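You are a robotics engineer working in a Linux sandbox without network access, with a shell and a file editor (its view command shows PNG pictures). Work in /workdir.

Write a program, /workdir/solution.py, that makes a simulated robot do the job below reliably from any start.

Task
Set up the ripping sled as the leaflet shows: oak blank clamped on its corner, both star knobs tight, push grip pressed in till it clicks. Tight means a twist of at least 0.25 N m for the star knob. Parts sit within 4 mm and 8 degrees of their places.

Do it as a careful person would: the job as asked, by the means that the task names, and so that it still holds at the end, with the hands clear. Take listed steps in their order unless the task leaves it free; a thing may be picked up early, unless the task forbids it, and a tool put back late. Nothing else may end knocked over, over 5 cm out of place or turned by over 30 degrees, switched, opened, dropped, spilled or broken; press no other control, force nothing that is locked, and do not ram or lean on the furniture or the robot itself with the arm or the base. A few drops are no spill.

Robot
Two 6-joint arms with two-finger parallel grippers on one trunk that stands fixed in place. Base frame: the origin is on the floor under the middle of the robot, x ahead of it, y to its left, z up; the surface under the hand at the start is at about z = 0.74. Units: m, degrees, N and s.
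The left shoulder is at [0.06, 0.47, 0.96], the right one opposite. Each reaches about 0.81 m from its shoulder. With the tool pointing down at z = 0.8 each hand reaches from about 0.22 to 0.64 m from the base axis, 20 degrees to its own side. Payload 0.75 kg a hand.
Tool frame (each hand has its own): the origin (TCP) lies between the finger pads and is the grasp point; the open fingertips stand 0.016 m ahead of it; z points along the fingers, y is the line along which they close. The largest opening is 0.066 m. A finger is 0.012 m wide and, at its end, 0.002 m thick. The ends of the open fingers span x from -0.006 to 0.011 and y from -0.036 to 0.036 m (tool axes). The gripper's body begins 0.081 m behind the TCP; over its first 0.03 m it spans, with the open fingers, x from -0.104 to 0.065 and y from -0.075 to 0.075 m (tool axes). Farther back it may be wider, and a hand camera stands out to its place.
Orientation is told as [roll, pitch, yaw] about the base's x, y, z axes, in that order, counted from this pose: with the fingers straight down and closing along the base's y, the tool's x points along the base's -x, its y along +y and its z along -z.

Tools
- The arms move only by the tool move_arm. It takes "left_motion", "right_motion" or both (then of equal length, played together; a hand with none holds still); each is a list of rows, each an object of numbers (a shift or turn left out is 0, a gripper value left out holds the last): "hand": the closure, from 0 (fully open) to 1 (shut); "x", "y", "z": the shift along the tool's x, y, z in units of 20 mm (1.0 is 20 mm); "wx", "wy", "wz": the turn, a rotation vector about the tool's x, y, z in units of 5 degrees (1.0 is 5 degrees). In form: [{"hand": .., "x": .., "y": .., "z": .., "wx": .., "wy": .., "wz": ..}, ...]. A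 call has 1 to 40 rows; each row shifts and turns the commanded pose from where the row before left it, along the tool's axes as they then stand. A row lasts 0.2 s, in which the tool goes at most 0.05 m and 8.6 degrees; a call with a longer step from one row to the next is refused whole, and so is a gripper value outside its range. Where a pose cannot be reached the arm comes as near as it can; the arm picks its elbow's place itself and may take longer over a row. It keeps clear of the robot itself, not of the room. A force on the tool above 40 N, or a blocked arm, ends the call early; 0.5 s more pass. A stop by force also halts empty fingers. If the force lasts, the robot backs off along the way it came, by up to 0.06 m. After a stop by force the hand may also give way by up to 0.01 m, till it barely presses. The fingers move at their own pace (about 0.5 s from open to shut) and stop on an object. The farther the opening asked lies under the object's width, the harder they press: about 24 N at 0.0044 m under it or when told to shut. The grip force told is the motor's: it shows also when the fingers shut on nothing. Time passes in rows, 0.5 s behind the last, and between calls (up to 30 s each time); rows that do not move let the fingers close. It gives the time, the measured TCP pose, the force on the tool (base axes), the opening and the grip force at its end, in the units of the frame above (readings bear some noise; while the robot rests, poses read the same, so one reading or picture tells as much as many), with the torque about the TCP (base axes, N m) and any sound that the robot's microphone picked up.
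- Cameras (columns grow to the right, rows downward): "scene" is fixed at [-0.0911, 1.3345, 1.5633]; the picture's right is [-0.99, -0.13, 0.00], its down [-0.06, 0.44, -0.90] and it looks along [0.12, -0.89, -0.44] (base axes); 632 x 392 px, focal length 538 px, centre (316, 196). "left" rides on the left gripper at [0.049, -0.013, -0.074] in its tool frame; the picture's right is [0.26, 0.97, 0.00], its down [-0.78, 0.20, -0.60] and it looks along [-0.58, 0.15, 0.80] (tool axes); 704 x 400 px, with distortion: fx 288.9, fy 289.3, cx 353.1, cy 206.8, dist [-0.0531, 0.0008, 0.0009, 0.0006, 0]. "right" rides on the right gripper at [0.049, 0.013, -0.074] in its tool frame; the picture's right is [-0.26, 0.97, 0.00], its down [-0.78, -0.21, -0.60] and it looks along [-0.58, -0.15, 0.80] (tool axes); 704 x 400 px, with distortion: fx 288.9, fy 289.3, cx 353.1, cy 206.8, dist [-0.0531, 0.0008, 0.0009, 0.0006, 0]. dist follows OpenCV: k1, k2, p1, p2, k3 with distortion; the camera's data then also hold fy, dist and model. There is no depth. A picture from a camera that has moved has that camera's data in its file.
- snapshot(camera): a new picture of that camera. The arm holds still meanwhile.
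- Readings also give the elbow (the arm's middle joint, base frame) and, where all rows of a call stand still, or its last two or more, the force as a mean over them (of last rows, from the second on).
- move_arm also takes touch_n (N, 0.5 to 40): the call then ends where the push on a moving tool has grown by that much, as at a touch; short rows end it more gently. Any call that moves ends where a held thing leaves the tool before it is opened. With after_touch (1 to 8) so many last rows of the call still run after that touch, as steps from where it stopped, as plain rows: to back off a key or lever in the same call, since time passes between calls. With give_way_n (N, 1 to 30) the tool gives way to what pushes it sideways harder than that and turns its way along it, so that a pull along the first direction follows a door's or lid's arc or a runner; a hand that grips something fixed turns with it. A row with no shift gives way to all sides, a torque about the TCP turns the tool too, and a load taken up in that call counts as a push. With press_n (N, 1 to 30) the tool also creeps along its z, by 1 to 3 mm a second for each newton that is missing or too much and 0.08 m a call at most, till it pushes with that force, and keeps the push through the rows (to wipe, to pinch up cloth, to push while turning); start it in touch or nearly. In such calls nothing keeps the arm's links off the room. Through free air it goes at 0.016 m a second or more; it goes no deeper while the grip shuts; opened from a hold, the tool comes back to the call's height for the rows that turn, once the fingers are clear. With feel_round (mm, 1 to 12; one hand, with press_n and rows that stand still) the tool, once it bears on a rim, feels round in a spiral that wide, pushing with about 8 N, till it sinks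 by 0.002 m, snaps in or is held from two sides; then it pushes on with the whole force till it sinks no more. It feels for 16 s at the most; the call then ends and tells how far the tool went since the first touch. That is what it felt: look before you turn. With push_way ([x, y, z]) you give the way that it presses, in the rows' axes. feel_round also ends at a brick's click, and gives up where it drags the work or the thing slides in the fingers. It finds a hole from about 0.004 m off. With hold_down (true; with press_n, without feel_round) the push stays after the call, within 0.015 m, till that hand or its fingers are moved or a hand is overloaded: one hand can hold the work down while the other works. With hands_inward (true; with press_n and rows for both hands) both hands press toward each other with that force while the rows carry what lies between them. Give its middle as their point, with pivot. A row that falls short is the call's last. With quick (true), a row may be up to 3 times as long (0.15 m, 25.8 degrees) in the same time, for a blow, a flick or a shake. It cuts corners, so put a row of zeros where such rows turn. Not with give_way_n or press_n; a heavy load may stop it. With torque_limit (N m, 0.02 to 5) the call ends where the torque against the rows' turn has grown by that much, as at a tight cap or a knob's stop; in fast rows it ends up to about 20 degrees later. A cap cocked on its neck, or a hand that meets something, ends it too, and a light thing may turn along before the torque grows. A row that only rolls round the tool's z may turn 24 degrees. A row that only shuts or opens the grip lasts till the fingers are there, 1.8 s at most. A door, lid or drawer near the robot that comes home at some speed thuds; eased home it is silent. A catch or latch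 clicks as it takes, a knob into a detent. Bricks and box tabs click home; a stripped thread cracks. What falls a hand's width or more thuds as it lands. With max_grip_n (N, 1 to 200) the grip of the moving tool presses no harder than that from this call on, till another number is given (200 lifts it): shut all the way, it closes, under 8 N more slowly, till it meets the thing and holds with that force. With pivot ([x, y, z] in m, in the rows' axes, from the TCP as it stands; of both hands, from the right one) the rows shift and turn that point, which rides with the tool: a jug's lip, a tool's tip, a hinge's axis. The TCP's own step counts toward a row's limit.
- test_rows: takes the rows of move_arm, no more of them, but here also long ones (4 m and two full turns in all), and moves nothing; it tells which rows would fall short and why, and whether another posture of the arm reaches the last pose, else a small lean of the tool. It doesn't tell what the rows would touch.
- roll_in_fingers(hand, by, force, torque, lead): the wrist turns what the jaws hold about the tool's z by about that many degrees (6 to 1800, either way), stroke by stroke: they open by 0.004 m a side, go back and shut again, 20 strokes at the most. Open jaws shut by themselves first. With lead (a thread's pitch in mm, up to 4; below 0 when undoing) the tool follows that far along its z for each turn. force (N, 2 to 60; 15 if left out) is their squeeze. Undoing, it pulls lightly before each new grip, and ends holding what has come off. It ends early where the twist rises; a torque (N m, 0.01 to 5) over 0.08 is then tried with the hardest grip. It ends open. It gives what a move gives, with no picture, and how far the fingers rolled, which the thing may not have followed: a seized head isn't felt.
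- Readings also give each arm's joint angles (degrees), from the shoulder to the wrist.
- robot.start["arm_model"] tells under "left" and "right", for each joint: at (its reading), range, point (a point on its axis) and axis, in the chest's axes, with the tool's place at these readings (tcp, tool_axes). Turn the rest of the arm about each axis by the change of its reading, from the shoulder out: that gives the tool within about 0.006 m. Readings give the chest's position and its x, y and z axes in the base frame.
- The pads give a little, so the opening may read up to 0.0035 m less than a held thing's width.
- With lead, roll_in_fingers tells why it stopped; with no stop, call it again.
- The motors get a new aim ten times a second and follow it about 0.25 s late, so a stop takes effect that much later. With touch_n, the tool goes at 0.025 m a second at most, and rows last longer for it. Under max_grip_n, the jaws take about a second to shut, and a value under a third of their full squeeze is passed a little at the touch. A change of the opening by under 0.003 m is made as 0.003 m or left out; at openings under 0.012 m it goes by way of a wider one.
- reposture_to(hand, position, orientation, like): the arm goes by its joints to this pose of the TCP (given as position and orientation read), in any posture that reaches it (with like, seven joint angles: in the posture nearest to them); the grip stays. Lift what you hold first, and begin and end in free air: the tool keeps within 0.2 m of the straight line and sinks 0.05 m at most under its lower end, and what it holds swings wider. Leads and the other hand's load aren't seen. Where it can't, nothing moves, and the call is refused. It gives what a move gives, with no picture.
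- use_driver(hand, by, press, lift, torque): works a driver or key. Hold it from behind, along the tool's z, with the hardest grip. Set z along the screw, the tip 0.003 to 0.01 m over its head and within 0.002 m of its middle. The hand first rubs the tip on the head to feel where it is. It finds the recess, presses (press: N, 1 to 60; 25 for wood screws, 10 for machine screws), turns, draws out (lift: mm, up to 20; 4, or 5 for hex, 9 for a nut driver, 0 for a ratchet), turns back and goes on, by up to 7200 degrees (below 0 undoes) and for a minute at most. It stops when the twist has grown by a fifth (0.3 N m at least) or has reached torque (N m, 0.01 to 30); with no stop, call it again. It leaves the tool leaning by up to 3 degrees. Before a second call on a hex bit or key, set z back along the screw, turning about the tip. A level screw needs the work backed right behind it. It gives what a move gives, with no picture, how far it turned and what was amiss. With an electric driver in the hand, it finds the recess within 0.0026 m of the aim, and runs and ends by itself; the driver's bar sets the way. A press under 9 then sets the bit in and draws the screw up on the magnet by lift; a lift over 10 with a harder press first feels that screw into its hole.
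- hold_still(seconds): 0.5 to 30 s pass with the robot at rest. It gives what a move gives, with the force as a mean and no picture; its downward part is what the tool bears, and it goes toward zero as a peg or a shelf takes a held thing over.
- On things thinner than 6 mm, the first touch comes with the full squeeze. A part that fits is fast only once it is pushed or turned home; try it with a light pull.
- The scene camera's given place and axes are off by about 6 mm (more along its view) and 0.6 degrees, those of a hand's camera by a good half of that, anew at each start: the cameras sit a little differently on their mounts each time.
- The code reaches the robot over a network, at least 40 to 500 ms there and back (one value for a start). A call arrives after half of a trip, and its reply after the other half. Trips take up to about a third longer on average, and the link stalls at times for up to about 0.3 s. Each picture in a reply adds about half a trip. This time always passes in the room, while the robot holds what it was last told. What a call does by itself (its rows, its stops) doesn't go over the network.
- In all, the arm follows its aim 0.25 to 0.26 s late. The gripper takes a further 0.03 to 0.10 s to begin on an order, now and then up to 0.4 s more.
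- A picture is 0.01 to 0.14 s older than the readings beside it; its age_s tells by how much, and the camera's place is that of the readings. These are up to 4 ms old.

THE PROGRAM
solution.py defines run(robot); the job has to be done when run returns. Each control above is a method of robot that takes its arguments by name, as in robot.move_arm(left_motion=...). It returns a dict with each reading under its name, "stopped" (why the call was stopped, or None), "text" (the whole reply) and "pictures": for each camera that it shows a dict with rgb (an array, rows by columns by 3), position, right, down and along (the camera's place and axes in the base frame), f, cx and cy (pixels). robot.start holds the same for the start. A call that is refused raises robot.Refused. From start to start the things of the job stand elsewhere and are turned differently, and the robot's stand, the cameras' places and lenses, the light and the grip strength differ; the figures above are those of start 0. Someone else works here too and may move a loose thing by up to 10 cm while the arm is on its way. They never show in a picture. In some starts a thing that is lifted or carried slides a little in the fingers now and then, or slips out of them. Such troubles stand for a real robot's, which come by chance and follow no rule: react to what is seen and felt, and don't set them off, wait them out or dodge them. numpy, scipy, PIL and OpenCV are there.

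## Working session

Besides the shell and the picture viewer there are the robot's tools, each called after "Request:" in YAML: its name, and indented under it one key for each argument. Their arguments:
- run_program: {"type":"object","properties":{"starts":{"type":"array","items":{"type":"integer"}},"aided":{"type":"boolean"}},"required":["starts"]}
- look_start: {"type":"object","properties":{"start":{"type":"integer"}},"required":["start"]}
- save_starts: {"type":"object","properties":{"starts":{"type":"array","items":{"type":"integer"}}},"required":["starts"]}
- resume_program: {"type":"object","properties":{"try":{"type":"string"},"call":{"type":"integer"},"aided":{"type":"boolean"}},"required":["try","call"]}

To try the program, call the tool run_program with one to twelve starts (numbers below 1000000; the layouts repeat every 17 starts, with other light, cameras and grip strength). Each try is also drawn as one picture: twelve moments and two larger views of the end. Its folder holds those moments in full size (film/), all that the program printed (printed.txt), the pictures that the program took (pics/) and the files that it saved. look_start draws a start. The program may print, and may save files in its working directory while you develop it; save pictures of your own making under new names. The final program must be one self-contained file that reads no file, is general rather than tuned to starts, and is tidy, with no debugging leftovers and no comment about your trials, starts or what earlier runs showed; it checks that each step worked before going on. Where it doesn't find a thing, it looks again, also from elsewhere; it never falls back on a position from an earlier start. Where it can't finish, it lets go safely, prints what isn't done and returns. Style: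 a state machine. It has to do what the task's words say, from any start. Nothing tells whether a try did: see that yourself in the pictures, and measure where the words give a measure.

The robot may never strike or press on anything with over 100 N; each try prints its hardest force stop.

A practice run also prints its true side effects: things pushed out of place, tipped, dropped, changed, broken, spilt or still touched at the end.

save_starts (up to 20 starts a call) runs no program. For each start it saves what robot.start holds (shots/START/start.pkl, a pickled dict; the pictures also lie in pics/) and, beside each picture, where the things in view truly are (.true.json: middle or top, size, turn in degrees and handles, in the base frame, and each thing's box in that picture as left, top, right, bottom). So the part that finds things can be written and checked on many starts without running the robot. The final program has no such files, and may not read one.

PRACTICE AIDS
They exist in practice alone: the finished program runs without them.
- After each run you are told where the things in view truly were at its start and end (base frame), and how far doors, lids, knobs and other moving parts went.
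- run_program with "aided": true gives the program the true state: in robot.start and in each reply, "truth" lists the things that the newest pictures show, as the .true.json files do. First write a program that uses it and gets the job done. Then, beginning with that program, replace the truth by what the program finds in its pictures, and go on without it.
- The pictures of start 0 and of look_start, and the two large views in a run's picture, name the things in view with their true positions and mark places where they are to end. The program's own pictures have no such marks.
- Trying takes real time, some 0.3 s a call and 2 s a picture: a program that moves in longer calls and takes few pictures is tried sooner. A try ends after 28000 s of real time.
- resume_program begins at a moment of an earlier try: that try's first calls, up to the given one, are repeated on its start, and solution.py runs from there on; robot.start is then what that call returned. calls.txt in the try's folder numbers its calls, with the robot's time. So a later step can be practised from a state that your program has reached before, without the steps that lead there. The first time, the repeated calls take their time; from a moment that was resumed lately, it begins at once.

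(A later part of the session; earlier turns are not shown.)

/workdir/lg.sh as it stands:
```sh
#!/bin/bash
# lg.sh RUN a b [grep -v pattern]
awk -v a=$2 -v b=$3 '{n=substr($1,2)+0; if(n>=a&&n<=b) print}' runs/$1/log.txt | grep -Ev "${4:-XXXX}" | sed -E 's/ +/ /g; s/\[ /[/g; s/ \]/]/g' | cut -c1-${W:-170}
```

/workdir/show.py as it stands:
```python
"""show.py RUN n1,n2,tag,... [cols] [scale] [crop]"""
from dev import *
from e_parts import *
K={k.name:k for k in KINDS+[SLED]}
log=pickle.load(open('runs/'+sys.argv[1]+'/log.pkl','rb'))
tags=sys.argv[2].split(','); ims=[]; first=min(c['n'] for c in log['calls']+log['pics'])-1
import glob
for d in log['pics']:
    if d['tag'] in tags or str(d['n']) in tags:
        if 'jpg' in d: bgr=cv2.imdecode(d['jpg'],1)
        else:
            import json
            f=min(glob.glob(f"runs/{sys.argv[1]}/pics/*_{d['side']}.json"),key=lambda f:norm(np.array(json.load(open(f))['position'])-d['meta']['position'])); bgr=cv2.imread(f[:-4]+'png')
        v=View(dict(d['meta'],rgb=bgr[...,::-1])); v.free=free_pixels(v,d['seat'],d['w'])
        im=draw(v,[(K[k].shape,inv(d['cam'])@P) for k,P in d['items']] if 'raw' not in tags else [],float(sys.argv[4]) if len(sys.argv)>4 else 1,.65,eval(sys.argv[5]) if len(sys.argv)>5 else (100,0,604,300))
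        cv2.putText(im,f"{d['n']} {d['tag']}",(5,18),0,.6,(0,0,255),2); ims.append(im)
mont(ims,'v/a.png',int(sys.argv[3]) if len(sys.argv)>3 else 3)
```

```bash
cd /workdir; cat src/f_arm.py; cat src/g_space.py
```

```text
from e_parts import *


# ---------------------------------------------------------------- the arms

UPPER_ARM = (0.05955, 0.3)
FOREARM = 0.3
HAND = 0.2
CRANK = math.atan2(*UPPER_ARM)
DOWN = np.diag([-1.0, 1.0, -1.0])
JOINTS = [0, 1, 3, 4, 5, 6]
# How far an arm may truly be from its readings: its stand's shift and tilt, its joints' zeros, its camera's seat.
ARM_ERRORS = np.r_[mm(6, 6, 3), np.array([0.4, 0.4, 1.5, 1, 1, 4, 2, 4]) * DEG, mm(0.6, 0.6, 0.6), [0.15 * DEG] * 3]
# The joints' stiffness in N m per radian, and the lag at which each one breaks away from its friction.
STIFFNESS = np.array([67, 230, 223, 37, 63, 7.5])
FRICTION = np.array([0.25, 0.9, 0.4, 0.25, 0.2, 0.35]) * DEG
LOG = dict(calls=[], pics=[], count=0, text=[])  #dev
U6 = np.array([MM, MM, MM, DEG, DEG, DEG])  #dev
np.set_printoptions(precision=1, suppress=True, linewidth=200)  #dev
def say(*words):  #dev
    LOG["text"].append(f"[{LOG['count']}] " + " ".join(f"{w:.2f}" if isinstance(w, float) else str(w) for w in words))  #dev
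def shown(tag, *items):  #dev
    LOG["pics"][-1]["tag"] = tag; LOG["pics"][-1]["items"] += [(k.name, p) for k, p in items]  #dev
def note_call(arm, tag, options):  #dev
    LOG["calls"].append(dict(n=LOG["count"], tag=tag, side=arm.side, aim=arm.aim, q=arm.q, sag=arm.sag(arm.q), pose=arm.pose(), reply={k: v for k, v in arm.link.reply.items() if k not in ("pictures", "text", "truth")}, options=options))  #dev


class Trouble(Exception):
    """A step that didn't work out."""


def spin(axis, angles):
    """Turns about the y (1) or z (2) axis, one matrix for each angle."""
    R = np.zeros(np.shape(angles) + (3, 3))
    a, b = (2, 0) if axis == 1 else (0, 1)
    R[..., axis, axis] = 1
    R[..., a, a] = R[..., b, b] = np.cos(angles)
    R[..., b, a] = np.sin(angles)
    R[..., a, b] = -np.sin(angles)
    return R


class Link:
    """The line to the robot. Each reply tells both arms where they are."""

    def __init__(self, robot):
        self.robot, self.reply, self.clicked = robot, robot.start, False
        self.arms = [Arm(self, side) for side in ("left", "right")]

    def call(self, name, **arguments):
        try:
            self.reply = getattr(self.robot, name)(**arguments)
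        except self.robot.Refused as refusal:
            raise Trouble(f"{name} was refused: {refusal}") from refusal
        LOG["count"] += 1; LOG["clock"] = self.reply.get("clock", LOG.get("clock", 0))  #dev
        self.clicked |= any(sound in str(self.reply.get("heard")) for sound in ("snap", "click"))
        if self.reply.get("heard"): say("   HEARD", self.reply["heard"])  #dev
        for arm in self.arms:
            arm.note(self.reply)
        return self.reply


class Arm:
    """One arm: where it reads, where it was told to be, and how far its readings are from the truth."""

    def __init__(self, link, side):
        self.link, self.side, self.readings = link, side, {}
        start, model = link.reply, link.reply["arm_model"][side]
        self.sign = math.copysign(1, model["axis"][0][2])
        self.shoulder = np.array(start["chest position"]) + model["point"][1]
        self.limits = np.radians(np.array(model["range"])[JOINTS])
        self.errors = np.zeros(len(ARM_ERRORS))
        self.note(start)
        picture = start["pictures"][side]
        axes = Rotation.from_matrix(np.array([picture["right"], picture["down"], picture["along"]]).T).as_matrix()
        self.seat = inv(self.chain(self.q)) @ frame(axes, picture["position"])
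        self.aim, self.hand = self.q.copy(), 0.0

    def note(self, reply):
        self.readings.update({key.split("_", 1)[1]: value for key, value in reply.items() if key.startswith(self.side + "_")})
        turn = Rotation.from_euler("xyz", self.readings["orientation"], degrees=True).as_matrix() @ DOWN
        self.q = self.solve(frame(turn, self.readings["position"]))[0]
        self.width = float(self.readings["width"])
        if reply.get("stopped"):
            self.aim = self.q.copy()

    def chain(self, q):
        """The tool's pose at these joint angles, as the robot reckons it."""
        q = np.asarray(q)
        upper = spin(2, self.sign * q[..., 0]) @ spin(1, q[..., 1])
        fore = upper @ spin(1, q[..., 2])
        tool = fore @ spin(2, self.sign * q[..., 3]) @ spin(1, q[..., 4]) @ spin(2, self.sign * q[..., 5])
        T = np.zeros(q.shape[:-1] + (4, 4))
        T[..., :3, :3], T[..., 3, 3] = tool, 1
        T[..., :3, 3] = self.shoulder + upper @ [UPPER_ARM[0], 0, UPPER_ARM[1]] + FOREARM * fore[..., 2] + HAND * tool[..., 2]
        return T

    def solve(self, T):
        """The joint angles for a pose as the robot reckons it, and the reach to spare in metres."""
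        wrist = T[..., :3, 3] - HAND * T[..., :3, 2] - self.shoulder
        out, far, upper = np.hypot(wrist[..., 0], wrist[..., 1]), np.linalg.norm(wrist, axis=-1), math.hypot(*UPPER_ARM)
        bend = np.arccos(np.clip((far ** 2 - upper ** 2 - FOREARM ** 2) / (2 * upper * FOREARM), -1, 1))
        lift = np.arctan2(out, wrist[..., 2]) - np.arctan2(FOREARM * np.sin(bend), upper + FOREARM * np.cos(bend)) - CRANK
        swing = np.arctan2(wrist[..., 1], wrist[..., 0])
        M = np.swapaxes(spin(2, swing) @ spin(1, lift + bend + CRANK), -1, -2) @ T[..., :3, :3]
        q = [self.sign * swing, lift, bend + CRANK, self.sign * np.arctan2(M[..., 1, 2], M[..., 0, 2]),
             np.arccos(np.clip(M[..., 2, 2], -1, 1)), self.sign * np.arctan2(M[..., 2, 1], -M[..., 2, 0])]
        return np.stack(q, -1), upper + FOREARM - far

    def stand(self, errors):
        return shift(*self.shoulder) @ nudge(np.r_[errors[:5], 0]) @ shift(*-self.shoulder)

    def pose(self, q=None, errors=None):
        """The tool's true pose."""
        errors = self.errors if errors is None else errors
        return self.stand(errors) @ self.chain((self.q if q is None else q) + errors[5:11])

    def camera(self, q=None, errors=None):
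        errors = self.errors if errors is None else errors
        return self.pose(q, errors) @ self.seat @ nudge(errors[11:])

    def joints(self, T):
        """The readings at which the tool truly has this pose, and the reach to spare."""
        q, spare = self.solve(inv(self.stand(self.errors)) @ T)
        return q - self.errors[5:11], spare

    def room(self, q):
        """How far these joint angles keep from their limits and from the wrist's dead point."""
        left = np.minimum(q - self.limits[:, 0], self.limits[:, 1] - q + np.radians([0, 1.3, 0, 0, 0, 0]))
        return np.minimum((left * [1, 7, 1, 1, 1, 1]).min(-1), q[..., 4])

    def sag(self, q):
        """How far the soft joints hang beyond their aim under the arm's weight."""
        hand = math.sin(q[1] + q[2] + q[4])
        return np.array([0, 1.1 + 0.5 * hand, 0.4, 0, 0.5 * hand - 0.1, 0]) * DEG

    def sync(self):
        """Sets the commanded pose anew, so that the arm stays where it is and pushes on nothing."""
        aim = self.q - self.sag(self.q)
        T = self.chain(aim)
        angles = Rotation.from_matrix(T[:3, :3] @ DOWN).as_euler("xyz", degrees=True)
        try:
            if not self.link.call("reposture_to", hand=self.side, position=T[:3, 3].tolist(), orientation=angles.tolist(),
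                                  like=np.insert(np.degrees(aim), 2, 0).tolist())["stopped"]:
                self.aim = aim
        except Trouble:
            say("   SYNC REFUSED")  #dev
            self.play(self.route([aim], 0.01))
        note_call(self, "sync", {})  #dev

    def play(self, aims, hand=None, **options):
        """Sends one row for each set of joint angles. Only a call with options may be stopped; it tells if it was."""
        self.hand = self.hand if hand is None else float(np.clip(hand, 0, 1))
        for first in range(0, len(aims), 40):
            chunk = list(aims[first:first + 40])
            poses = self.chain(np.array([self.aim] + chunk))
            steps = [gap(a, b) / [0.02, 0.02, 0.02, 5 * DEG, 5 * DEG, 5 * DEG] for a, b in zip(poses, poses[1:])]
            rows = [dict(zip(("x", "y", "z", "wx", "wy", "wz"), step.tolist()), hand=self.hand) for step in steps]
            stopped = self.link.call("move_arm", **{self.side + "_motion": rows}, **options)["stopped"]
            if not stopped:
                self.aim = np.array(chunk[-1])
            note_call(self, __import__("sys")._getframe(1).f_code.co_name, options)  #dev
            if stopped and not options:
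                raise Trouble(stopped)
            if stopped:
                return True
            if not options and np.abs(self.slack()).max() > 7 * DEG or "leant on" in self.link.reply["text"]:
                raise Trouble(f"the {self.side} arm is kept from its way")
        return False

    def route(self, corners, pace):
        """Joint angles through the corners from the present aim, at so many metres a row at most, eased at both ends."""
        corners = np.array([self.aim] + list(corners))
        fine = np.vstack([corners[:1]] + [np.linspace(a, b, 25)[1:] for a, b in zip(corners, corners[1:])])
        poses = self.chain(fine)
        moved = np.linalg.norm(np.diff(poses[:, :3, 3], axis=0), axis=1)
        turned = np.linalg.norm(np.diff(poses[:, :3, :3], axis=0), axis=(1, 2)) / math.sqrt(2)
        turned = np.maximum(turned, 0.7 * np.abs(np.diff(fine, axis=0)).max(1))
        rows = np.r_[0, np.cumsum(np.maximum(moved / pace, turned / min(7.5 * DEG, pace / 0.08)) + 1e-9)]
        count = math.ceil(rows[-1] + 0.5) + 1
        speeds = np.minimum(np.minimum(np.arange(count) + 0.5, count - np.arange(count) - 0.5) / 1.5, 1)
        while rows[-1] > speeds.sum():
            speeds = np.insert(speeds, len(speeds) // 2, 1)
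        at = np.cumsum(speeds) / speeds.sum() * rows[-1]
        return list(np.stack([np.interp(at, rows, joint) for joint in fine.T], 1))

    def slack(self):
        """How far each joint's aim is ahead of it, apart from its sag."""
        return self.aim - self.q + self.sag(self.q)

    def take_up(self, slack, step):
        """The slack at which the joints follow this step at once."""
        way = np.sign(step)
        return slack + way * np.maximum(0.8 * FRICTION - way * slack, 0) * np.minimum(np.abs(step) / (0.2 * DEG), 1)

    def load(self, force, point, q):
        """The lag that lets each joint bear its share of a push straight down at a point of the tool."""
        return self.jacobian(point, q)[:, 2] * -force / STIFFNESS

    def move(self, *corners, pace=0.035):
        """Goes through these joint readings, allowing for sag and friction."""
        aims = [q - self.sag(q) + self.take_up(0, q - last) for last, q in zip((self.q,) + corners, corners)]
        self.play(self.route(aims, pace))

    def follow(self, poses, pace, force=0, **options):
        """Goes through poses that lie close together, each joint taking up its friction as it sets off."""
        q, aims, most = self.q, [], FRICTION + 0.4 * DEG
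        slack = np.clip(self.slack() - self.load(force, PAD, q), -most, most)
        for goal in self.joints(np.array(poses))[0]:
            if np.abs(goal - q).max() > 0.6:
                raise Trouble("the wrist would swing round")
            slack = self.take_up(slack, goal - q)
            aims += [end - self.sag(end) + slack + self.load(force, PAD, end) for end in (q, goal)]
            q = goal
        return self.play(self.route(aims, pace), **options)

    def glide(self, goal, pace=0.012, **options):
        """Goes to a pose in a straight line."""
        start = self.pose()
        way = gap(start, goal)
        count = int(max(norm(way[:3]) / 0.015, norm(way[3:]) / 0.1)) + 1
        return self.follow([start @ nudge(way * (k + 1) / count) for k in range(count)], pace, **options)

    def step(self, change):
        """Moves the joints by a little; those that aren't to move keep their slack."""
        slack = self.take_up(np.clip(self.slack(), -2.5 * FRICTION, 2.5 * FRICTION), change)
        self.play(self.route([self.q - self.sag(self.q) + slack + change], 0.02))

    def settle(self, goal, point, across, height, tries=7, short=0.0):
        """Edges a point of the tool toward where it is at the goal, to within so much.

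        With short, it stays so far above the goal, on the line along which the shoulder alone would lower it.
        """
        down = self.jacobian(point, self.q)[1] if short else UP

        def miss(q):
            pose = self.pose(q)
            left = apply(goal, point) - apply(pose, point)
            return np.r_[left[:2] - down[:2] / down[2] * left[2], left[2] + short, rotvec(goal[:3, :3] @ pose[:3, :3].T)]

        weights = 1 / np.r_[mm(0.3, 0.3, 0.3 * height / across), np.radians([0.8, 0.8, 0.5])]
        for _ in range(tries):
            left = miss(self.q)
            if norm(left[:2]) < across and abs(left[2]) < height and norm(left[3:]) < 1.5 * DEG:
                break
            rate = np.array([left - miss(self.q + 1e-4 * joint) for joint in np.eye(6)]).T / 1e-4
            freedom = np.radians([0.25, 0.1 if abs(left[2]) < 5 * MM else 1, 0.4, 1.5, 1.5, 2])
            self.step(np.linalg.lstsq(np.vstack([rate * weights[:, None], np.diag(1 / freedom)]),
                                      np.r_[left * weights, np.zeros(6)], rcond=None)[0].clip(-2 * DEG, 2 * DEG))
        say("   settled", miss(self.q) / U6, _)  #dev

    def drop(self, metres):
        """Lowers the hand by the shoulder alone."""
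        self.step(np.eye(6)[1] * metres / -self.jacobian(PAD, self.q)[1, 2])

    def is_held(self, point):
        """Whether something keeps a point of the tool from swinging aside."""
        middle, places = self.q - self.sag(self.q), []
        for swing in np.radians([1.4, -1.4, 0]):
            self.play(self.route([middle + np.eye(6)[0] * swing], 0.008))
            places.append(apply(self.pose(), point))
        say("   tug", (places[0] - places[2]) / MM, (places[1] - places[2]) / MM)  #dev
        return norm(places[0] - places[1]) < 2.5 * MM

    def jacobian(self, point, q):
        """For each joint, how a point of the tool shifts as it moves."""
        moved = self.pose(q + 1e-5 * np.eye(7, 6)) @ np.r_[point, 1]
        return (moved[:6, :3] - moved[6, :3]) / 1e-5

    def bear(self, force, point):
        """Leans straight down with a point of the tool."""
        friction = 0.8 * FRICTION * np.tanh(self.jacobian(point, self.q)[:, 2] / -0.05)
        aim = self.q - self.sag(self.q) + self.load(force, point, self.q) + friction
        self.play(self.route([aim], 0.008) + [aim])

    def feel(self, force, radius):
        """Presses straight down and feels round for a hole, within so many millimetres."""
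        self.play([self.aim] * 3, press_n=force, push_way=(-self.pose()[2, :3]).tolist(), feel_round=radius)
        say("   felt:", str(self.link.reply["stopped"])[:110])  #dev
        self.sync()

    def grip(self, width):
        self.play([self.aim] * 3, hand=1 - width / OPEN)


class Sight:
    """A picture together with the readings at which it was taken."""

    def __init__(self, arm, picture):
        self.arm, self.q, self.width = arm, arm.q.copy(), arm.width
        self.view = View(picture)

    def mask(self):
        self.view.free, self.view.fields = free_pixels(self.view, self.arm.seat, self.width), {}
        return self

    def unmask(self):
        self.view.free, self.view.fields = np.ones_like(self.view.free), {}
        return self

    @property
    def camera(self):
        return self.arm.camera(self.q)


class Gauge:
    """A Kalman filter over both arms' errors and the sled's pose, fed with sightings of the sled."""

    SCATTER = spread(0.25, 0.25, 0.25, 0.06, 0.06, 0.06)

    def __init__(self, arms, sled):
        self.arms, self.origin = list(arms), sled
        self.first = np.diag(np.r_[ARM_ERRORS, ARM_ERRORS, mm(50, 50, 10), 0.1 * DEG, 0.1 * DEG, 15 * DEG] ** 2)
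        self.cov = self.first.copy()
        self.set(np.zeros(len(self.cov)))

    def set(self, state):
        self.state = state
        self.sled = self.origin @ nudge(state[-6:])
        for arm in self.arms:
            arm.errors = state[self.part(arm)]

    def pose(self):
        return self.sled

    def part(self, arm):
        first = self.arms.index(arm) * len(ARM_ERRORS)
        return slice(first, first + len(ARM_ERRORS))

    def predict(self, arm, q):
        """The sled's pose in the camera's frame, and how it changes with the state."""
        def seen(state):
            return inv(arm.camera(q, state[self.part(arm)])) @ self.origin @ nudge(state[-6:])

        pose, size = seen(self.state), len(self.state)
        rate = np.zeros((6, size))
        for k in [*range(size)[self.part(arm)], *range(size - 6, size)]:
            rate[:, k] = gap(pose, seen(self.state + 1e-5 * np.eye(size)[k])) / 1e-5
        return pose, rate

    def doubt(self, sight):
        rate = self.predict(sight.arm, sight.q)[1]
        return rate @ self.cov @ rate.T + self.SCATTER

    def learn(self, sightings, afresh=False):
        """Takes in (arm, readings, sled's pose in the camera's frame, information on it) for some pictures."""
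        before = np.zeros(len(self.state)) if afresh else self.state
        for _ in range(4 if afresh else 1):
            info = np.linalg.inv(self.first if afresh else self.cov)
            pull = info @ (before - self.state)
            for arm, q, seen, told in sightings:
                pose, rate = self.predict(arm, q)
                weight = told @ np.linalg.inv(np.eye(6) + self.SCATTER @ told)
                info, pull = info + rate.T @ weight @ rate, pull + rate.T @ weight @ gap(pose, seen)
            self.set(self.state + np.linalg.solve(info, pull))
        self.cov = np.linalg.inv(info)

    def anchor(self):
        """From now on all places are told in the frame in which the sled is where it now seems to be."""
        self.cov = self.cov - self.cov[:, -6:] @ np.linalg.solve(self.cov[-6:, -6:] + 1e-10 * np.eye(6), self.cov[-6:])

    def move(self, pose):
        """The sled has been moved to this pose on the table."""
        self.set(np.r_[self.state[:-6], self.state[-6:] + gap(self.sled, pose) * [1, 1, 0, 0, 0, 1]])
        self.loosen(5 * MM, 2 * DEG)

    def loosen(self, metres, angle):
        """Allows for the sled having been moved on the table."""
        self.cov[-6:, -6:] += np.diag([metres ** 2, metres ** 2, 0, 0, 0, angle ** 2])
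from f_arm import *


# ---------------------------------------------------------------- free space

GRIPPER_BOXES = [((-25, 25), (-75, 75), (-108, -81)), ((25, 66), (-30, 30), (-100, -68)),
                 ((-106, -25), (-24, 24), (-150, -98)), ((-30, 30), (-32, 32), (-215, -108))]
# A finger's sections: z, then its span in x and its span out from the pad.
FINGER_SECTIONS = np.array([(16, -1.3, 8.4, 0, 2.3), (-34, -19.5, 19, 5, 24), (-50, -25, 28, 6.5, 28), (-81, -25, 22, 8, 32)])


def skin(spans, spacing):
    """Points on the faces of a box."""
    axes = [np.linspace(a, b, max(2, round((b - a) / spacing) + 1)) for a, b in spans]
    grid = np.stack(np.meshgrid(*axes), -1).reshape(-1, 3)
    return grid[np.isclose(grid[:, :, None], np.array(spans)[None]).any((1, 2))]


def finger_skin():
    """Points all over a finger, in millimetres; toward its root they keep a margin round it."""
    rings = []
    for z in np.r_[16, 12, 8:-76:-6]:
        x0, x1, y0, y1 = (np.interp(-z, -FINGER_SECTIONS[:, 0], column) for column in FINGER_SECTIONS[:, 1:].T)
        margin = np.interp(-z, (-12, 30), (0, 2.5))
        ring = skin(((x0 - margin, x1 + margin), (y0, y1 + margin), (z - 100, z + 100)), 5.5)
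        rings.append(ring[ring[:, 2] == np.unique(ring[:, 2])[1]] * [1, 1, 0] + [0, 0, z])
    return np.vstack(rings)


def gripper_shape():
    """The gripper and its nearly shut fingers, with room to spare."""
    shape = Shape(20 * MM)
    for x, y, z in np.array(GRIPPER_BOXES + [((-25, 28), (-40, 40), (-81, -20)), ((-5, 10), (-18, 18), (-20, 6))]) * MM:
        outline = rectangle(np.ptp(x) + 0.02, np.ptp(y) + 0.02, x.mean(), y.mean())
        shape.cage(outline, z[0] - 0.01, z[1] + 0.01)
        shape.solid(prism_planes(outline, z[0] - 0.01, z[1] + 0.01))
    return shape


GRIPPER = gripper_shape()
BODY_SKIN = np.vstack([skin(spans, 13) for spans in GRIPPER_BOXES]) * MM
BODY_MARGIN = 5 * MM
FINGER_SKIN = finger_skin()
FINGER_TIP = FINGER_SKIN[FINGER_SKIN[:, 2] == 16]
# The front edge of the platform that the arms stand on, with room to spare: its x and z.
PLATFORM = (0.178, 0.85)


def solid_span(planes, x, y):
    """How low and how high a convex solid reaches over these spots; beside it, infinity and minus infinity."""
    room = planes[:, 3] - x[..., None] * planes[:, 0] - y[..., None] * planes[:, 1]
    slope = np.where(np.abs(planes[:, 2]) < 1e-6, 1e-6, planes[:, 2])
    top = np.where(slope > 0, room / slope, np.inf).min(-1)
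    bottom = np.where(slope < 0, room / slope, -np.inf).max(-1)
    return np.where(top > bottom, bottom, np.inf), np.where(top > bottom, top, -np.inf)


class Space:
    """How far any point is from the table and from what stands on it."""

    CELL = 2.5 * MM
    LAYER = 3 * MM
    CORNER = np.array([0.0, -0.8])
    X, Y = np.meshgrid(np.arange(400) * CELL + CORNER[0], np.arange(640) * CELL + CORNER[1], indexing="ij")
    FAR = 0.04

    def __init__(self, table, clutter, bare, bodies, hollow=False):
        self.table = table
        self.heights = np.maximum(clutter, np.float32((self.X < PLATFORM[0]) * (PLATFORM[1] - table)))
        for shape, pose in bodies:
            self.stamp(self.heights, shape, shift(z=-table) @ pose, hollow)
        self.open = cv2.distanceTransform(np.uint8(bare & (self.heights < MM)), cv2.DIST_L2, 3) * self.CELL
        self.levels = np.r_[np.arange(40) * self.LAYER, 0.12 + np.arange(16) * 4 * self.LAYER]
        self.distance = np.empty((len(self.levels),) + self.X.shape, np.float16)
        below = np.zeros(self.X.shape, np.float32)
        for k, level in enumerate(self.levels):
            beside = cv2.distanceTransform((self.heights < level).astype(np.uint8), cv2.DIST_L2, 3) * self.CELL
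            rise = level - self.levels[max(k - 1, 0)]
            below = np.minimum(np.minimum(np.maximum(beside - self.CELL / 2, 0), below + rise), self.FAR)
            self.distance[k] = below

    @classmethod
    def cells(cls, points):
        index = np.rint((points[..., :2] - cls.CORNER) / cls.CELL).astype(np.intp)
        return np.clip(index[..., 0], 0, cls.X.shape[0] - 1), np.clip(index[..., 1], 0, cls.X.shape[1] - 1)

    @classmethod
    def stamp(cls, heights, shape, pose, hollow=False):
        rows, cols = cls.cells(apply(pose, shape.cloud()))
        area = np.s_[max(rows.min() - 8, 0):rows.max() + 9, max(cols.min() - 8, 0):cols.max() + 9]
        for planes, cavities in shape.solids:
            placed = moved_planes(planes, pose)
            placed[:, 3] += 0.6 * MM * (1 - np.abs(placed[:, 2]))
            tops = solid_span(placed, cls.X[area], cls.Y[area])[1]
            for cavity in cavities if hollow else ():
                low, high = solid_span(moved_planes(cavity, pose), cls.X[area], cls.Y[area])
                tops = np.where(high > tops, np.minimum(low, tops), tops)
            heights[area] = np.maximum(heights[area], tops)

    def clear(self, poses, points):
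        """For each pose, the least distance of these points of it from anything; below zero within something."""
        where = np.float32(points) @ np.float32(poses[..., :3, :3]).swapaxes(-1, -2) + np.float32(poses[..., None, :3, 3])
        rows, cols = self.cells(where)
        z = where[..., 2] - self.table
        layer = np.clip(np.searchsorted(self.levels, z) - 1, 0, len(self.levels) - 1)
        over = z - self.heights[rows, cols]
        return np.minimum(self.distance[layer, rows, cols] + self.LAYER / 2, over).min(-1)

    def bears(self, poses, points, levels):
        """For each pose, whether there is ground at its level, or above it, under all of these points of it."""
        where = points @ poses[..., :3, :3].swapaxes(-1, -2) + poses[..., None, :3, 3]
        return self.heights[self.cells(where)].min(-1) + self.table > levels

    def room(self, poses, points):
        """For each pose, how much bare table there is all round under these points of it."""
        return self.open[self.cells(points @ poses[:, :3, :3].swapaxes(1, 2) + poses[:, None, :3, 3])].min(1)

    def gripper(self, poses, width):
        """The fingers' clearance, or what the body's counts for, whose place is less sure."""
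        fingers = self.clear(poses, np.vstack(on_fingers(FINGER_SKIN, width)))
        return np.minimum(fingers, 0.6 * (self.clear(poses, BODY_SKIN) - BODY_MARGIN))
```

```bash
cd /workdir; W=150 ./lg.sh 040_start159 88 420 "askew\|lower\|settled\|  sled \|behold" | head -190
```

```text
[89] sled 0.90 232 [-0. -0.1 -0.2 0. -0.1 0.]
[89] SEATED? vee block 0.77 222 [0.5 0.3 0. 0.1 -0.4 0.2] free 0.79 [0.8 0.5 0.2 0.5 -1. 0.1]
[89] TICK t 182
[89] DONE vee block
[89] CHOOSE t 182
[89] PLAN vee block [402.4 469.5 754.] left tilt 0 > 0 pad [0. 0. 15.] cost 0.64 to [461.6 189.3 752.5]
[89] FETCH t 182
[92] locate vee block 0.87 0.81 248 [-0.5 -0.1 0.3 -0. 0. 0.1]
[95] locate vee block 0.81 0.76 496 [0.1 -0.1 0.1 -0. 0.1 0.]
[97] settled [0.1 -0.7 0.2 -0.2 0.2 0.3] 1
[98] grip 35.20 of 36.00 tool moved [-0.3 1. 0.2 -0.4 -0.1 0.3]
[99] CARRY t 200
[99] tight travel -8.98
[100] TROUBLE stopped in row 9 (left hand): the held thing left the tool; the commanded pose is now the measured one 
[100] RECOVER t 203
[102] WRITE_OFF t 204
[102] CHOOSE t 204
[102] SEEK t 204
[116] recheck end stop 0.74 259
[116] examined 0.00 0.00 [0. 0. 14.9] lying 0 up [0. 0. 1.]
[124] suspect 0.7730466 [423.3 411.7 752.9] lying 3
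[124] suspect 0.555976 [722.9 630.6 767.] lying 3
[124] suspect 0.38 [677.9 542.6 750.6] lying 0
[132] recheck clamp bar 0.84 837
[132] examined 0.8004009 0.78 [423.6 410.2 754.] lying 0 up [-0. 0. 1.]
[132] locate vee block 0.79 0.77 852 [-0. 0. -0.3 0.1 0.1 0.]
[132] CHOOSE t 310
[132] PLAN vee block [423.6 410.2 754.] left tilt 0 > 0 pad [0. 0. 15.] cost 0.64 to [461.6 189.3 752.5]
[132] FETCH t 310
[135] locate vee block 0.85 0.79 248 [-0.2 0.3 -0.1 -0. -0. -0.3]
[138] locate vee block 0.77 0.69 496 [-0.1 -0.3 -0. 0. 0. 0.1]
[142] settled [-0.2 -0.3 -0. -0.3 -0.3 0.1] 3
[143] grip 35.20 of 36.00 tool moved [-0.1 0. 0.1 0.3 0.3 0.2]
[144] CARRY t 329
[144] tight travel -8.85
[146] behold vee block 0.71 198 [-0.2 0.1 -0.2 -0.3 -0.1 -0.1] [0.71, 0.71, 0.52, 0.55]
[146] sled 0.82 229 [-0.5 0.3 0.1 -0. 0. 0.1]
[146] INSERT t 333
[148] behold vee block 0.65 198 [-0. -0.1 -0. 0.3 0.2 -0.] [0.65, 0.65, 0.39, 0.42]
[148] sled 0.76 192 [-0.3 0.1 1. 0. 0. -0.]
[157] settled [0. 0.9 -0.5 0.2 0.2 0.1] 8
[158] entered [0.3 -1.7 -0.9]
[159] lower [-0.2 -0.2 1.8] [0.2 0.1 0.1] [0. 0.9 -0. 0.2 0.3 -0.4]
[160] lower [0.1 -0.1 -1.] [0.2 0. 0.] [0.1 0.8 0.2 0.2 -0.3 -0.3]
[161] behold vee block 0.58 170 [-0.1 0. 0.1 -0. 0. 0.1] [0.58, 0.4, 0.58, 0.38]
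[161] sled 0.75 163 [0.2 -0.1 0.1 -0. 0. -0.]
[161] IN [-0. -0. -0.3] [0.2 -0. -0.]
[164] CHECK t 354
[167] sled 0.74 277 [0.1 -0.1 -0.1 -0. -0.1 0.1]
[167] SEATED? vee block 0.72 221 [0.4 0.1 -0. 0.1 -0.2 0.3] free 0.73 [0.6 0.3 -0. 0.7 -0.6 0.1]
[167] TICK t 357
[167] DONE vee block
[167] CHOOSE t 357
[167] PLAN end stop [395.4 242.5 765.7] left tilt 0 > 0 pad [0. 0. 26.] cost 0.00 to [461.5 248.3 746.5]
[167] FETCH t 357
[170] locate end stop 0.77 0.69 183 [-0.6 0.2 -0. 0.1 -0.1 1.1]
[173] locate end stop 0.70 0.65 366 [-0.1 -0. 0.2 0.2 -0. -0.]
[175] settled [0.5 0.8 0.8 0.5 0.1 0.1] 1
[176] grip 14.90 of 16.00 tool moved [0.6 -0.2 0.9 0.1 -0.3 0.2]
[177] CARRY t 373
[179] behold end stop 0.71 124 [0.5 -0. 0.8 -0. 0. 1.1] [0.71, 0.72, 0.54, 0.53]
[179] sled 0.76 231 [-0.2 -0.2 -0.5 -0. 0. -0.1]
[179] INSERT t 375
[181] behold end stop 0.64 124 [-0. 0. 0.1 0.2 0.5 0.2] [0.64, 0.64, 0.55, 0.51]
[181] sled 0.72 185 [0.3 0.3 0.1 -0.1 0. 0.1]
[186] settled [0.1 0.1 0.5 0.3 -0.2 0.2] 5
[187] entered [1.1 -0.6 0.1]
[188] lower [-0.1 -0.3 8.4] [0.2 -0.2 0.2] [0.2 0.8 0.2 -0.1 0. 0.1]
[189] lower [0.1 -0.3 3.8] [0.2 -0.3 0.1] [0.2 0.7 0.4 -0.1 -0.2 0.2]
[190] lower [0.2 -0.4 -0.8] [0.2 -0.3 0.2] [0.2 0.6 0.4 -0.1 -0.2 0.1]
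[191] behold end stop 0.59 91 [-0.2 0.1 -0. -0.2 -1.1 -0.] [0.59, 0.49, 0.54, 0.55]
[191] sled 0.69 175 [0.2 -0.1 0.2 -0.1 -0. 0.]
[191] IN [0.2 -0.2 -0.8] [-0.1 0.8 0.2]
[194] CHECK t 394
[197] sled 0.76 216 [-0.3 0. -0.2 -0.1 0. -0.1]
[197] SEATED? end stop 0.68 162 [0.3 -0.1 -0.1 0.1 0. 0.9] free 0.70 [1.5 0.2 1.5 -0.3 -0.5 3.2]
[197] TICK t 396
[197] DONE end stop
[197] CHOOSE t 396
[197] PLAN end stop [693.4 215.1 764.] left tilt 30 > 30 pad [0. 0. 26.] cost 2.13 to [460.2 -9.6 746.4]
[197] FETCH t 396
[200] locate end stop 0.87 0.76 141 [-0.7 1.7 0.2 0.2 0. -0.1]
[203] locate end stop 0.77 0.70 282 [0. 0.2 0.6 -0.2 0. 0.4]
[210] settled [-0.6 -0.2 -0.3 0.1 0.1 0.1] 6
[211] grip 14.90 of 16.00 tool moved [0.5 -1. -0.5 -0. 0.1 0.]
[212] CARRY t 420
[215] behold end stop 0.88 90 [-0.3 0. -0.1 0.4 -1.1 0.3] [0.88, 0.88, 0.85, 0.65]
[215] sled 0.89 188 [0. -0. -0.3 -0. 0.1 0.]
[215] INSERT t 431
[217] behold end stop 0.84 90 [-0.4 -0. 0.1 0.3 -0.9 -0.3] [0.84, 0.84, 0.83, 0.79]
[217] sled 0.88 99 [0.1 -0. -0.1 -0. 0. 0.]
[226] settled [-0.1 -0.7 0.9 -0.3 -0.1 -0.1] 8
[227] entered [-0.4 2.3 -0.1]
[229] lower [1.7 -0.1 12.9] [-0.5 0.2 0.4] [-0. 1.3 0.8 0.9 0.2 -0.2]
[230] felt: stopped in row 3 (left hand): it sank and bears again, or is held from two sides; the commanded pose is now th
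[231] felt [-5.8 -0.1 6.1]
[233] lower [-0.5 -0.5 5.1] [-0.5 0.1 0.3] [-0. 1.4 0.5 0.6 0.2 -0.1]
[234] lower [-1.2 -0.7 4.] [-0.8 0.3 -0.] [-0.2 1.5 0.4 0.2 -0.6 0.6]
[235] lower [-1.2 -1.2 2.9] [-0.6 0.7 -0.] [-0.4 1.6 0.1 0.6 -0.6 0.1]
[237] lower [-1.2 -1.1 2.4] [-0.4 0.6 0.2] [-0. 1.3 0.7 0.7 0. -0.2]
[238] SLID end stop 0.76 128 [0.6 0.1 -2. 0.2 26.6 1.] [0.44, 0.76, 0.44, 0.6]
[238] sled 0.85 109 [0.2 -0.3 -0.3 0. 0. 0.1]
[238] IN [-7.5 -0.6 4.4] [-0.9 27.2 -0.5]
[241] CHECK t 471
[244] sled 0.85 165 [0.2 0. -0.4 0. -0. -0.1]
[244] SEATED? end stop 0.48 130 [-1.1 0.9 0. -0.5 -0.2 -0.1] free 0.77 [-6.6 0.2 6.9 -0.3 34.8 -0.5]
[244] TROUBLE the end stop isn't in its seat 
[244] RECOVER t 474
[246] CHOOSE t 476
[246] PLAN end stop [452.8 -10.3 774.5] right tilt 17 > 18 pad [0. 0. 26.] cost 0.69 to [460.9 -10. 746.4]
[246] FETCH t 476
[250] askew 0.00 0.74 [-0.7 0.6 -0.7 1.1 2.3 0.6]
[250] locate end stop 0.74 0.64 175 [-0.7 0.6 -0.7 1.1 2.3 0.6]
[253] askew 0.00 0.62 [0.5 -0.8 2. -1.3 -1.8 -0.7]
[253] locate end stop 0.62 0.57 324 [0.5 -0.8 2. -1.3 -1.8 -0.7]
[257] settled [0.7 -0.5 0.3 0. -0.3 0.2] 3
[258] grip 14.90 of 16.00 tool moved [0.2 0.7 -0. -0. 0.1 0.2]
[259] CARRY t 501
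[261] behold end stop 0.69 95 [-1.4 -0.1 0.3 -0. -2. 0.3] [0.69, 0.69, 0.57, 0.57]
[261] sled 0.87 402 [-0.7 0.1 0.1 -0. 0. 0.]
[261] INSERT t 508
[263] SLID end stop 0.80 114 [-5.8 -1.2 0.3 2.8 -11.8 -0.1] [0.58, 0.8, 0.58, 0.75]
[263] sled 0.81 233 [-0.2 -0.1 -0. -0.1 0. 0.1]
[265] behold end stop 0.76 121 [0.2 0. -0.5 0.1 0.5 0.] [0.76, 0.8, 0.78, 0.83]
[265] sled 0.85 256 [-0. -0.2 -0.3 -0. 0.2 -0.1]
[270] settled [0.1 0.1 -0.6 -0.5 0.5 -0.] 5
[271] entered [-0.1 1. -1.3]
[272] lower [-0.2 1.9 9.5] [0.6 -0.3 -0.] [-0.3 0.7 0.3 -0.3 -0.2 0.2]
[274] lower [-0.3 2.4 9.2] [0.6 -0.7 0.1] [-0. 1.3 0.6 0.7 0.1 -0.1]
[275] felt: None
[276] felt [-4.4 1.4 7.6]
[278] lower [-0.7 0. 7.2] [0.5 -0.3 0.7] [-0. 1.6 0.1 0.8 0.5 -0.4]
[279] behold end stop 0.77 113 [0. 0. 0.1 -0.2 3.7 0.4] [0.77, 0.72, 0.77, 0.77]
[279] sled 0.83 204 [0.2 0. -0.1 0. -0. 0.2]
[279] NOT IN [-5.3 1.8 6.9] [0.4 -3.9 0.2]
[281] CARRY t 548
[283] behold end stop 0.76 119 [0.3 -0. -0. 0. 0.7 0.2] [0.76, 0.76, 0.82, 0.65]
[283] sled 0.90 374 [0.4 -0. -0.2 -0. -0.1 -0.]
[283] PLAN end stop [458.9 -11.3 835.2] right tilt 27 > 27 pad [5.9 -1.2 29.6] cost 0.71 to [461. -10.2 746.4]
[283] CARRY t 550
[285] behold end stop 0.76 120 [0.3 0. -0. 0. 0.7 -0.2] [0.76, 0.76, 0.7, 0.72]
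[285] sled 0.89 377 [-0.7 0.3 0. -0. -0. 0.]
[285] INSERT t 551
[287] behold end stop 0.78 118 [0.4 0. 0.1 -0.1 1.2 0.1] [0.78, 0.78, 0.58, 0.66]
[287] sled 0.86 237 [0. 0. -0.1 -0.1 0. 0.]
[296] settled [1.4 1.1 1.3 -0.1 -0.3 -0.] 8
[297] entered [-0.1 -1.1 -1.2]
[298] lower [1.2 1.1 11.2] [0.6 -0.4 -0.] [-0.1 1. -0.4 0.1 0.1 0.2]
[299] lower [0.9 1.9 9.] [0.6 -0.7 -0.2] [-0.2 0.9 0.8 0.1 -0.5 -0.]
[301] lower [0.9 2.5 8.9] [0.7 -1.1 0.2] [0. 1.4 0.5 0.6 0.4 -0.1]
[302] felt: None
[303] felt [-2.2 1.8 8.]
[305] lower [-0.4 0.4 7.5] [0.5 -0.5 0.5] [-0. 1.2 0.7 0.7 0.3 -0.2]
[306] behold end stop 0.69 120 [-0.4 -0.3 0.4 0.4 2.2 -0.6] [0.69, 0.7, 0.67, 0.59]
[306] sled 0.82 198 [0.7 -0. -0.3 0. -0. -0.]
[306] NOT IN [-3. 2.8 7.3] [0.5 -2.6 1.3]
[308] CARRY t 596
[310] behold end stop 0.77 123 [-0.2 0. -0.1 0. -0.3 0.2] [0.77, 0.77, 0.54, 0.69]
[310] sled 0.86 377 [0.1 -0.1 -0.2 0. -0. -0.1]
[310] INSERT t 597
[312] behold end stop 0.74 124 [0.1 -0. 0.2 -0.1 0.4 0.] [0.74, 0.68, 0.7, 0.79]
[312] sled 0.83 234 [-0.3 0. 0.4 -0. -0. 0.1]
[321] settled [-0.6 -1.4 3. -0.4 0.3 -0.] 8
[322] entered [1.3 2.7 0.4]
[323] lower [-0.7 0.4 9.1] [0.5 -0.2 -0.1] [-0.2 0.8 -0.1 -0.2 -0.1 0.1]
[324] lower [-0.5 0.9 7.6] [0.5 -0.5 -0.2] [-0.3 1. 0.1 0.1 -0.3 0.]
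[326] lower [0.1 1.5 7.5] [0.5 -0.7 0.1] [0. 1.2 1. 0.5 -0.1 0.2]
[327] felt: None
[328] felt [-3.8 1. 6.4]
[330] lower [-0.9 0.3 5.5] [0.2 -0.2 1.] [-0.1 1.5 0.2 0.8 0.5 -0.3]
[331] SLID end stop 0.71 111 [-3.6 0. 1.4 0.1 -0.8 0.2] [0.52, 0.71, 0.66, 0.7]
[331] sled 0.78 179 [0.1 0.3 -0.1 0. -0.1 0.1]
[331] IN [-7.8 2.4 3.5] [0.3 0.6 0.7]
[334] CHECK t 643
[337] sled 0.83 426 [1.2 -0.3 0.1 -0. -0.2 -0.]
[337] SEATED? end stop 0.34 106 [0.9 -1.4 -0. 0.2 -0.4 0.4] free 0.63 [-1.5 -0.2 9. 5.5 2.6 -2.7]
[341] SEATED? end stop 0.30 412 [0.7 0.2 -0. 0.9 -0.2 1.5] free 0.31 [1.6 0.6 -3.5 1.5 -2.8 1.]
[341] TROUBLE the end stop isn't where it was 
[341] RECOVER t 657
[343] WRITE_OFF t 659
[343] CHOOSE t 659
[343] SEEK t 659
[350] suspect 0.7354464 [454. -9.3 772.3] lying 2
[350] suspect 0.3510707 [429.4 -16.4 781.4] lying 0
[357] recheck blank 0.80 363
[357] examined 0.708788 0.71 [453.8 -9.2 772.6] lying 2 up [0.9 0. -0.4]
[357] askew 0.00 0.74 [0. -0. -0. -0. 0. 0.]
[357] locate end stop 0.74 0.66 472 [0. -0. -0. -0. 0. 0.]
[357] CHOOSE t 689
[357] PLAN end stop [453.8 -9.2 772.6] left tilt 36 > 30 pad [0. 0. 26.] cost 2.56 to [462.4 -10. 798.1]
```

```bash
cd /workdir; ./py show.py 040_start159 217,238,244,253,261,263,279,287,306,312,331,337 3 1.1 "(180,20,524,250)"
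```

```text
(no output)
```

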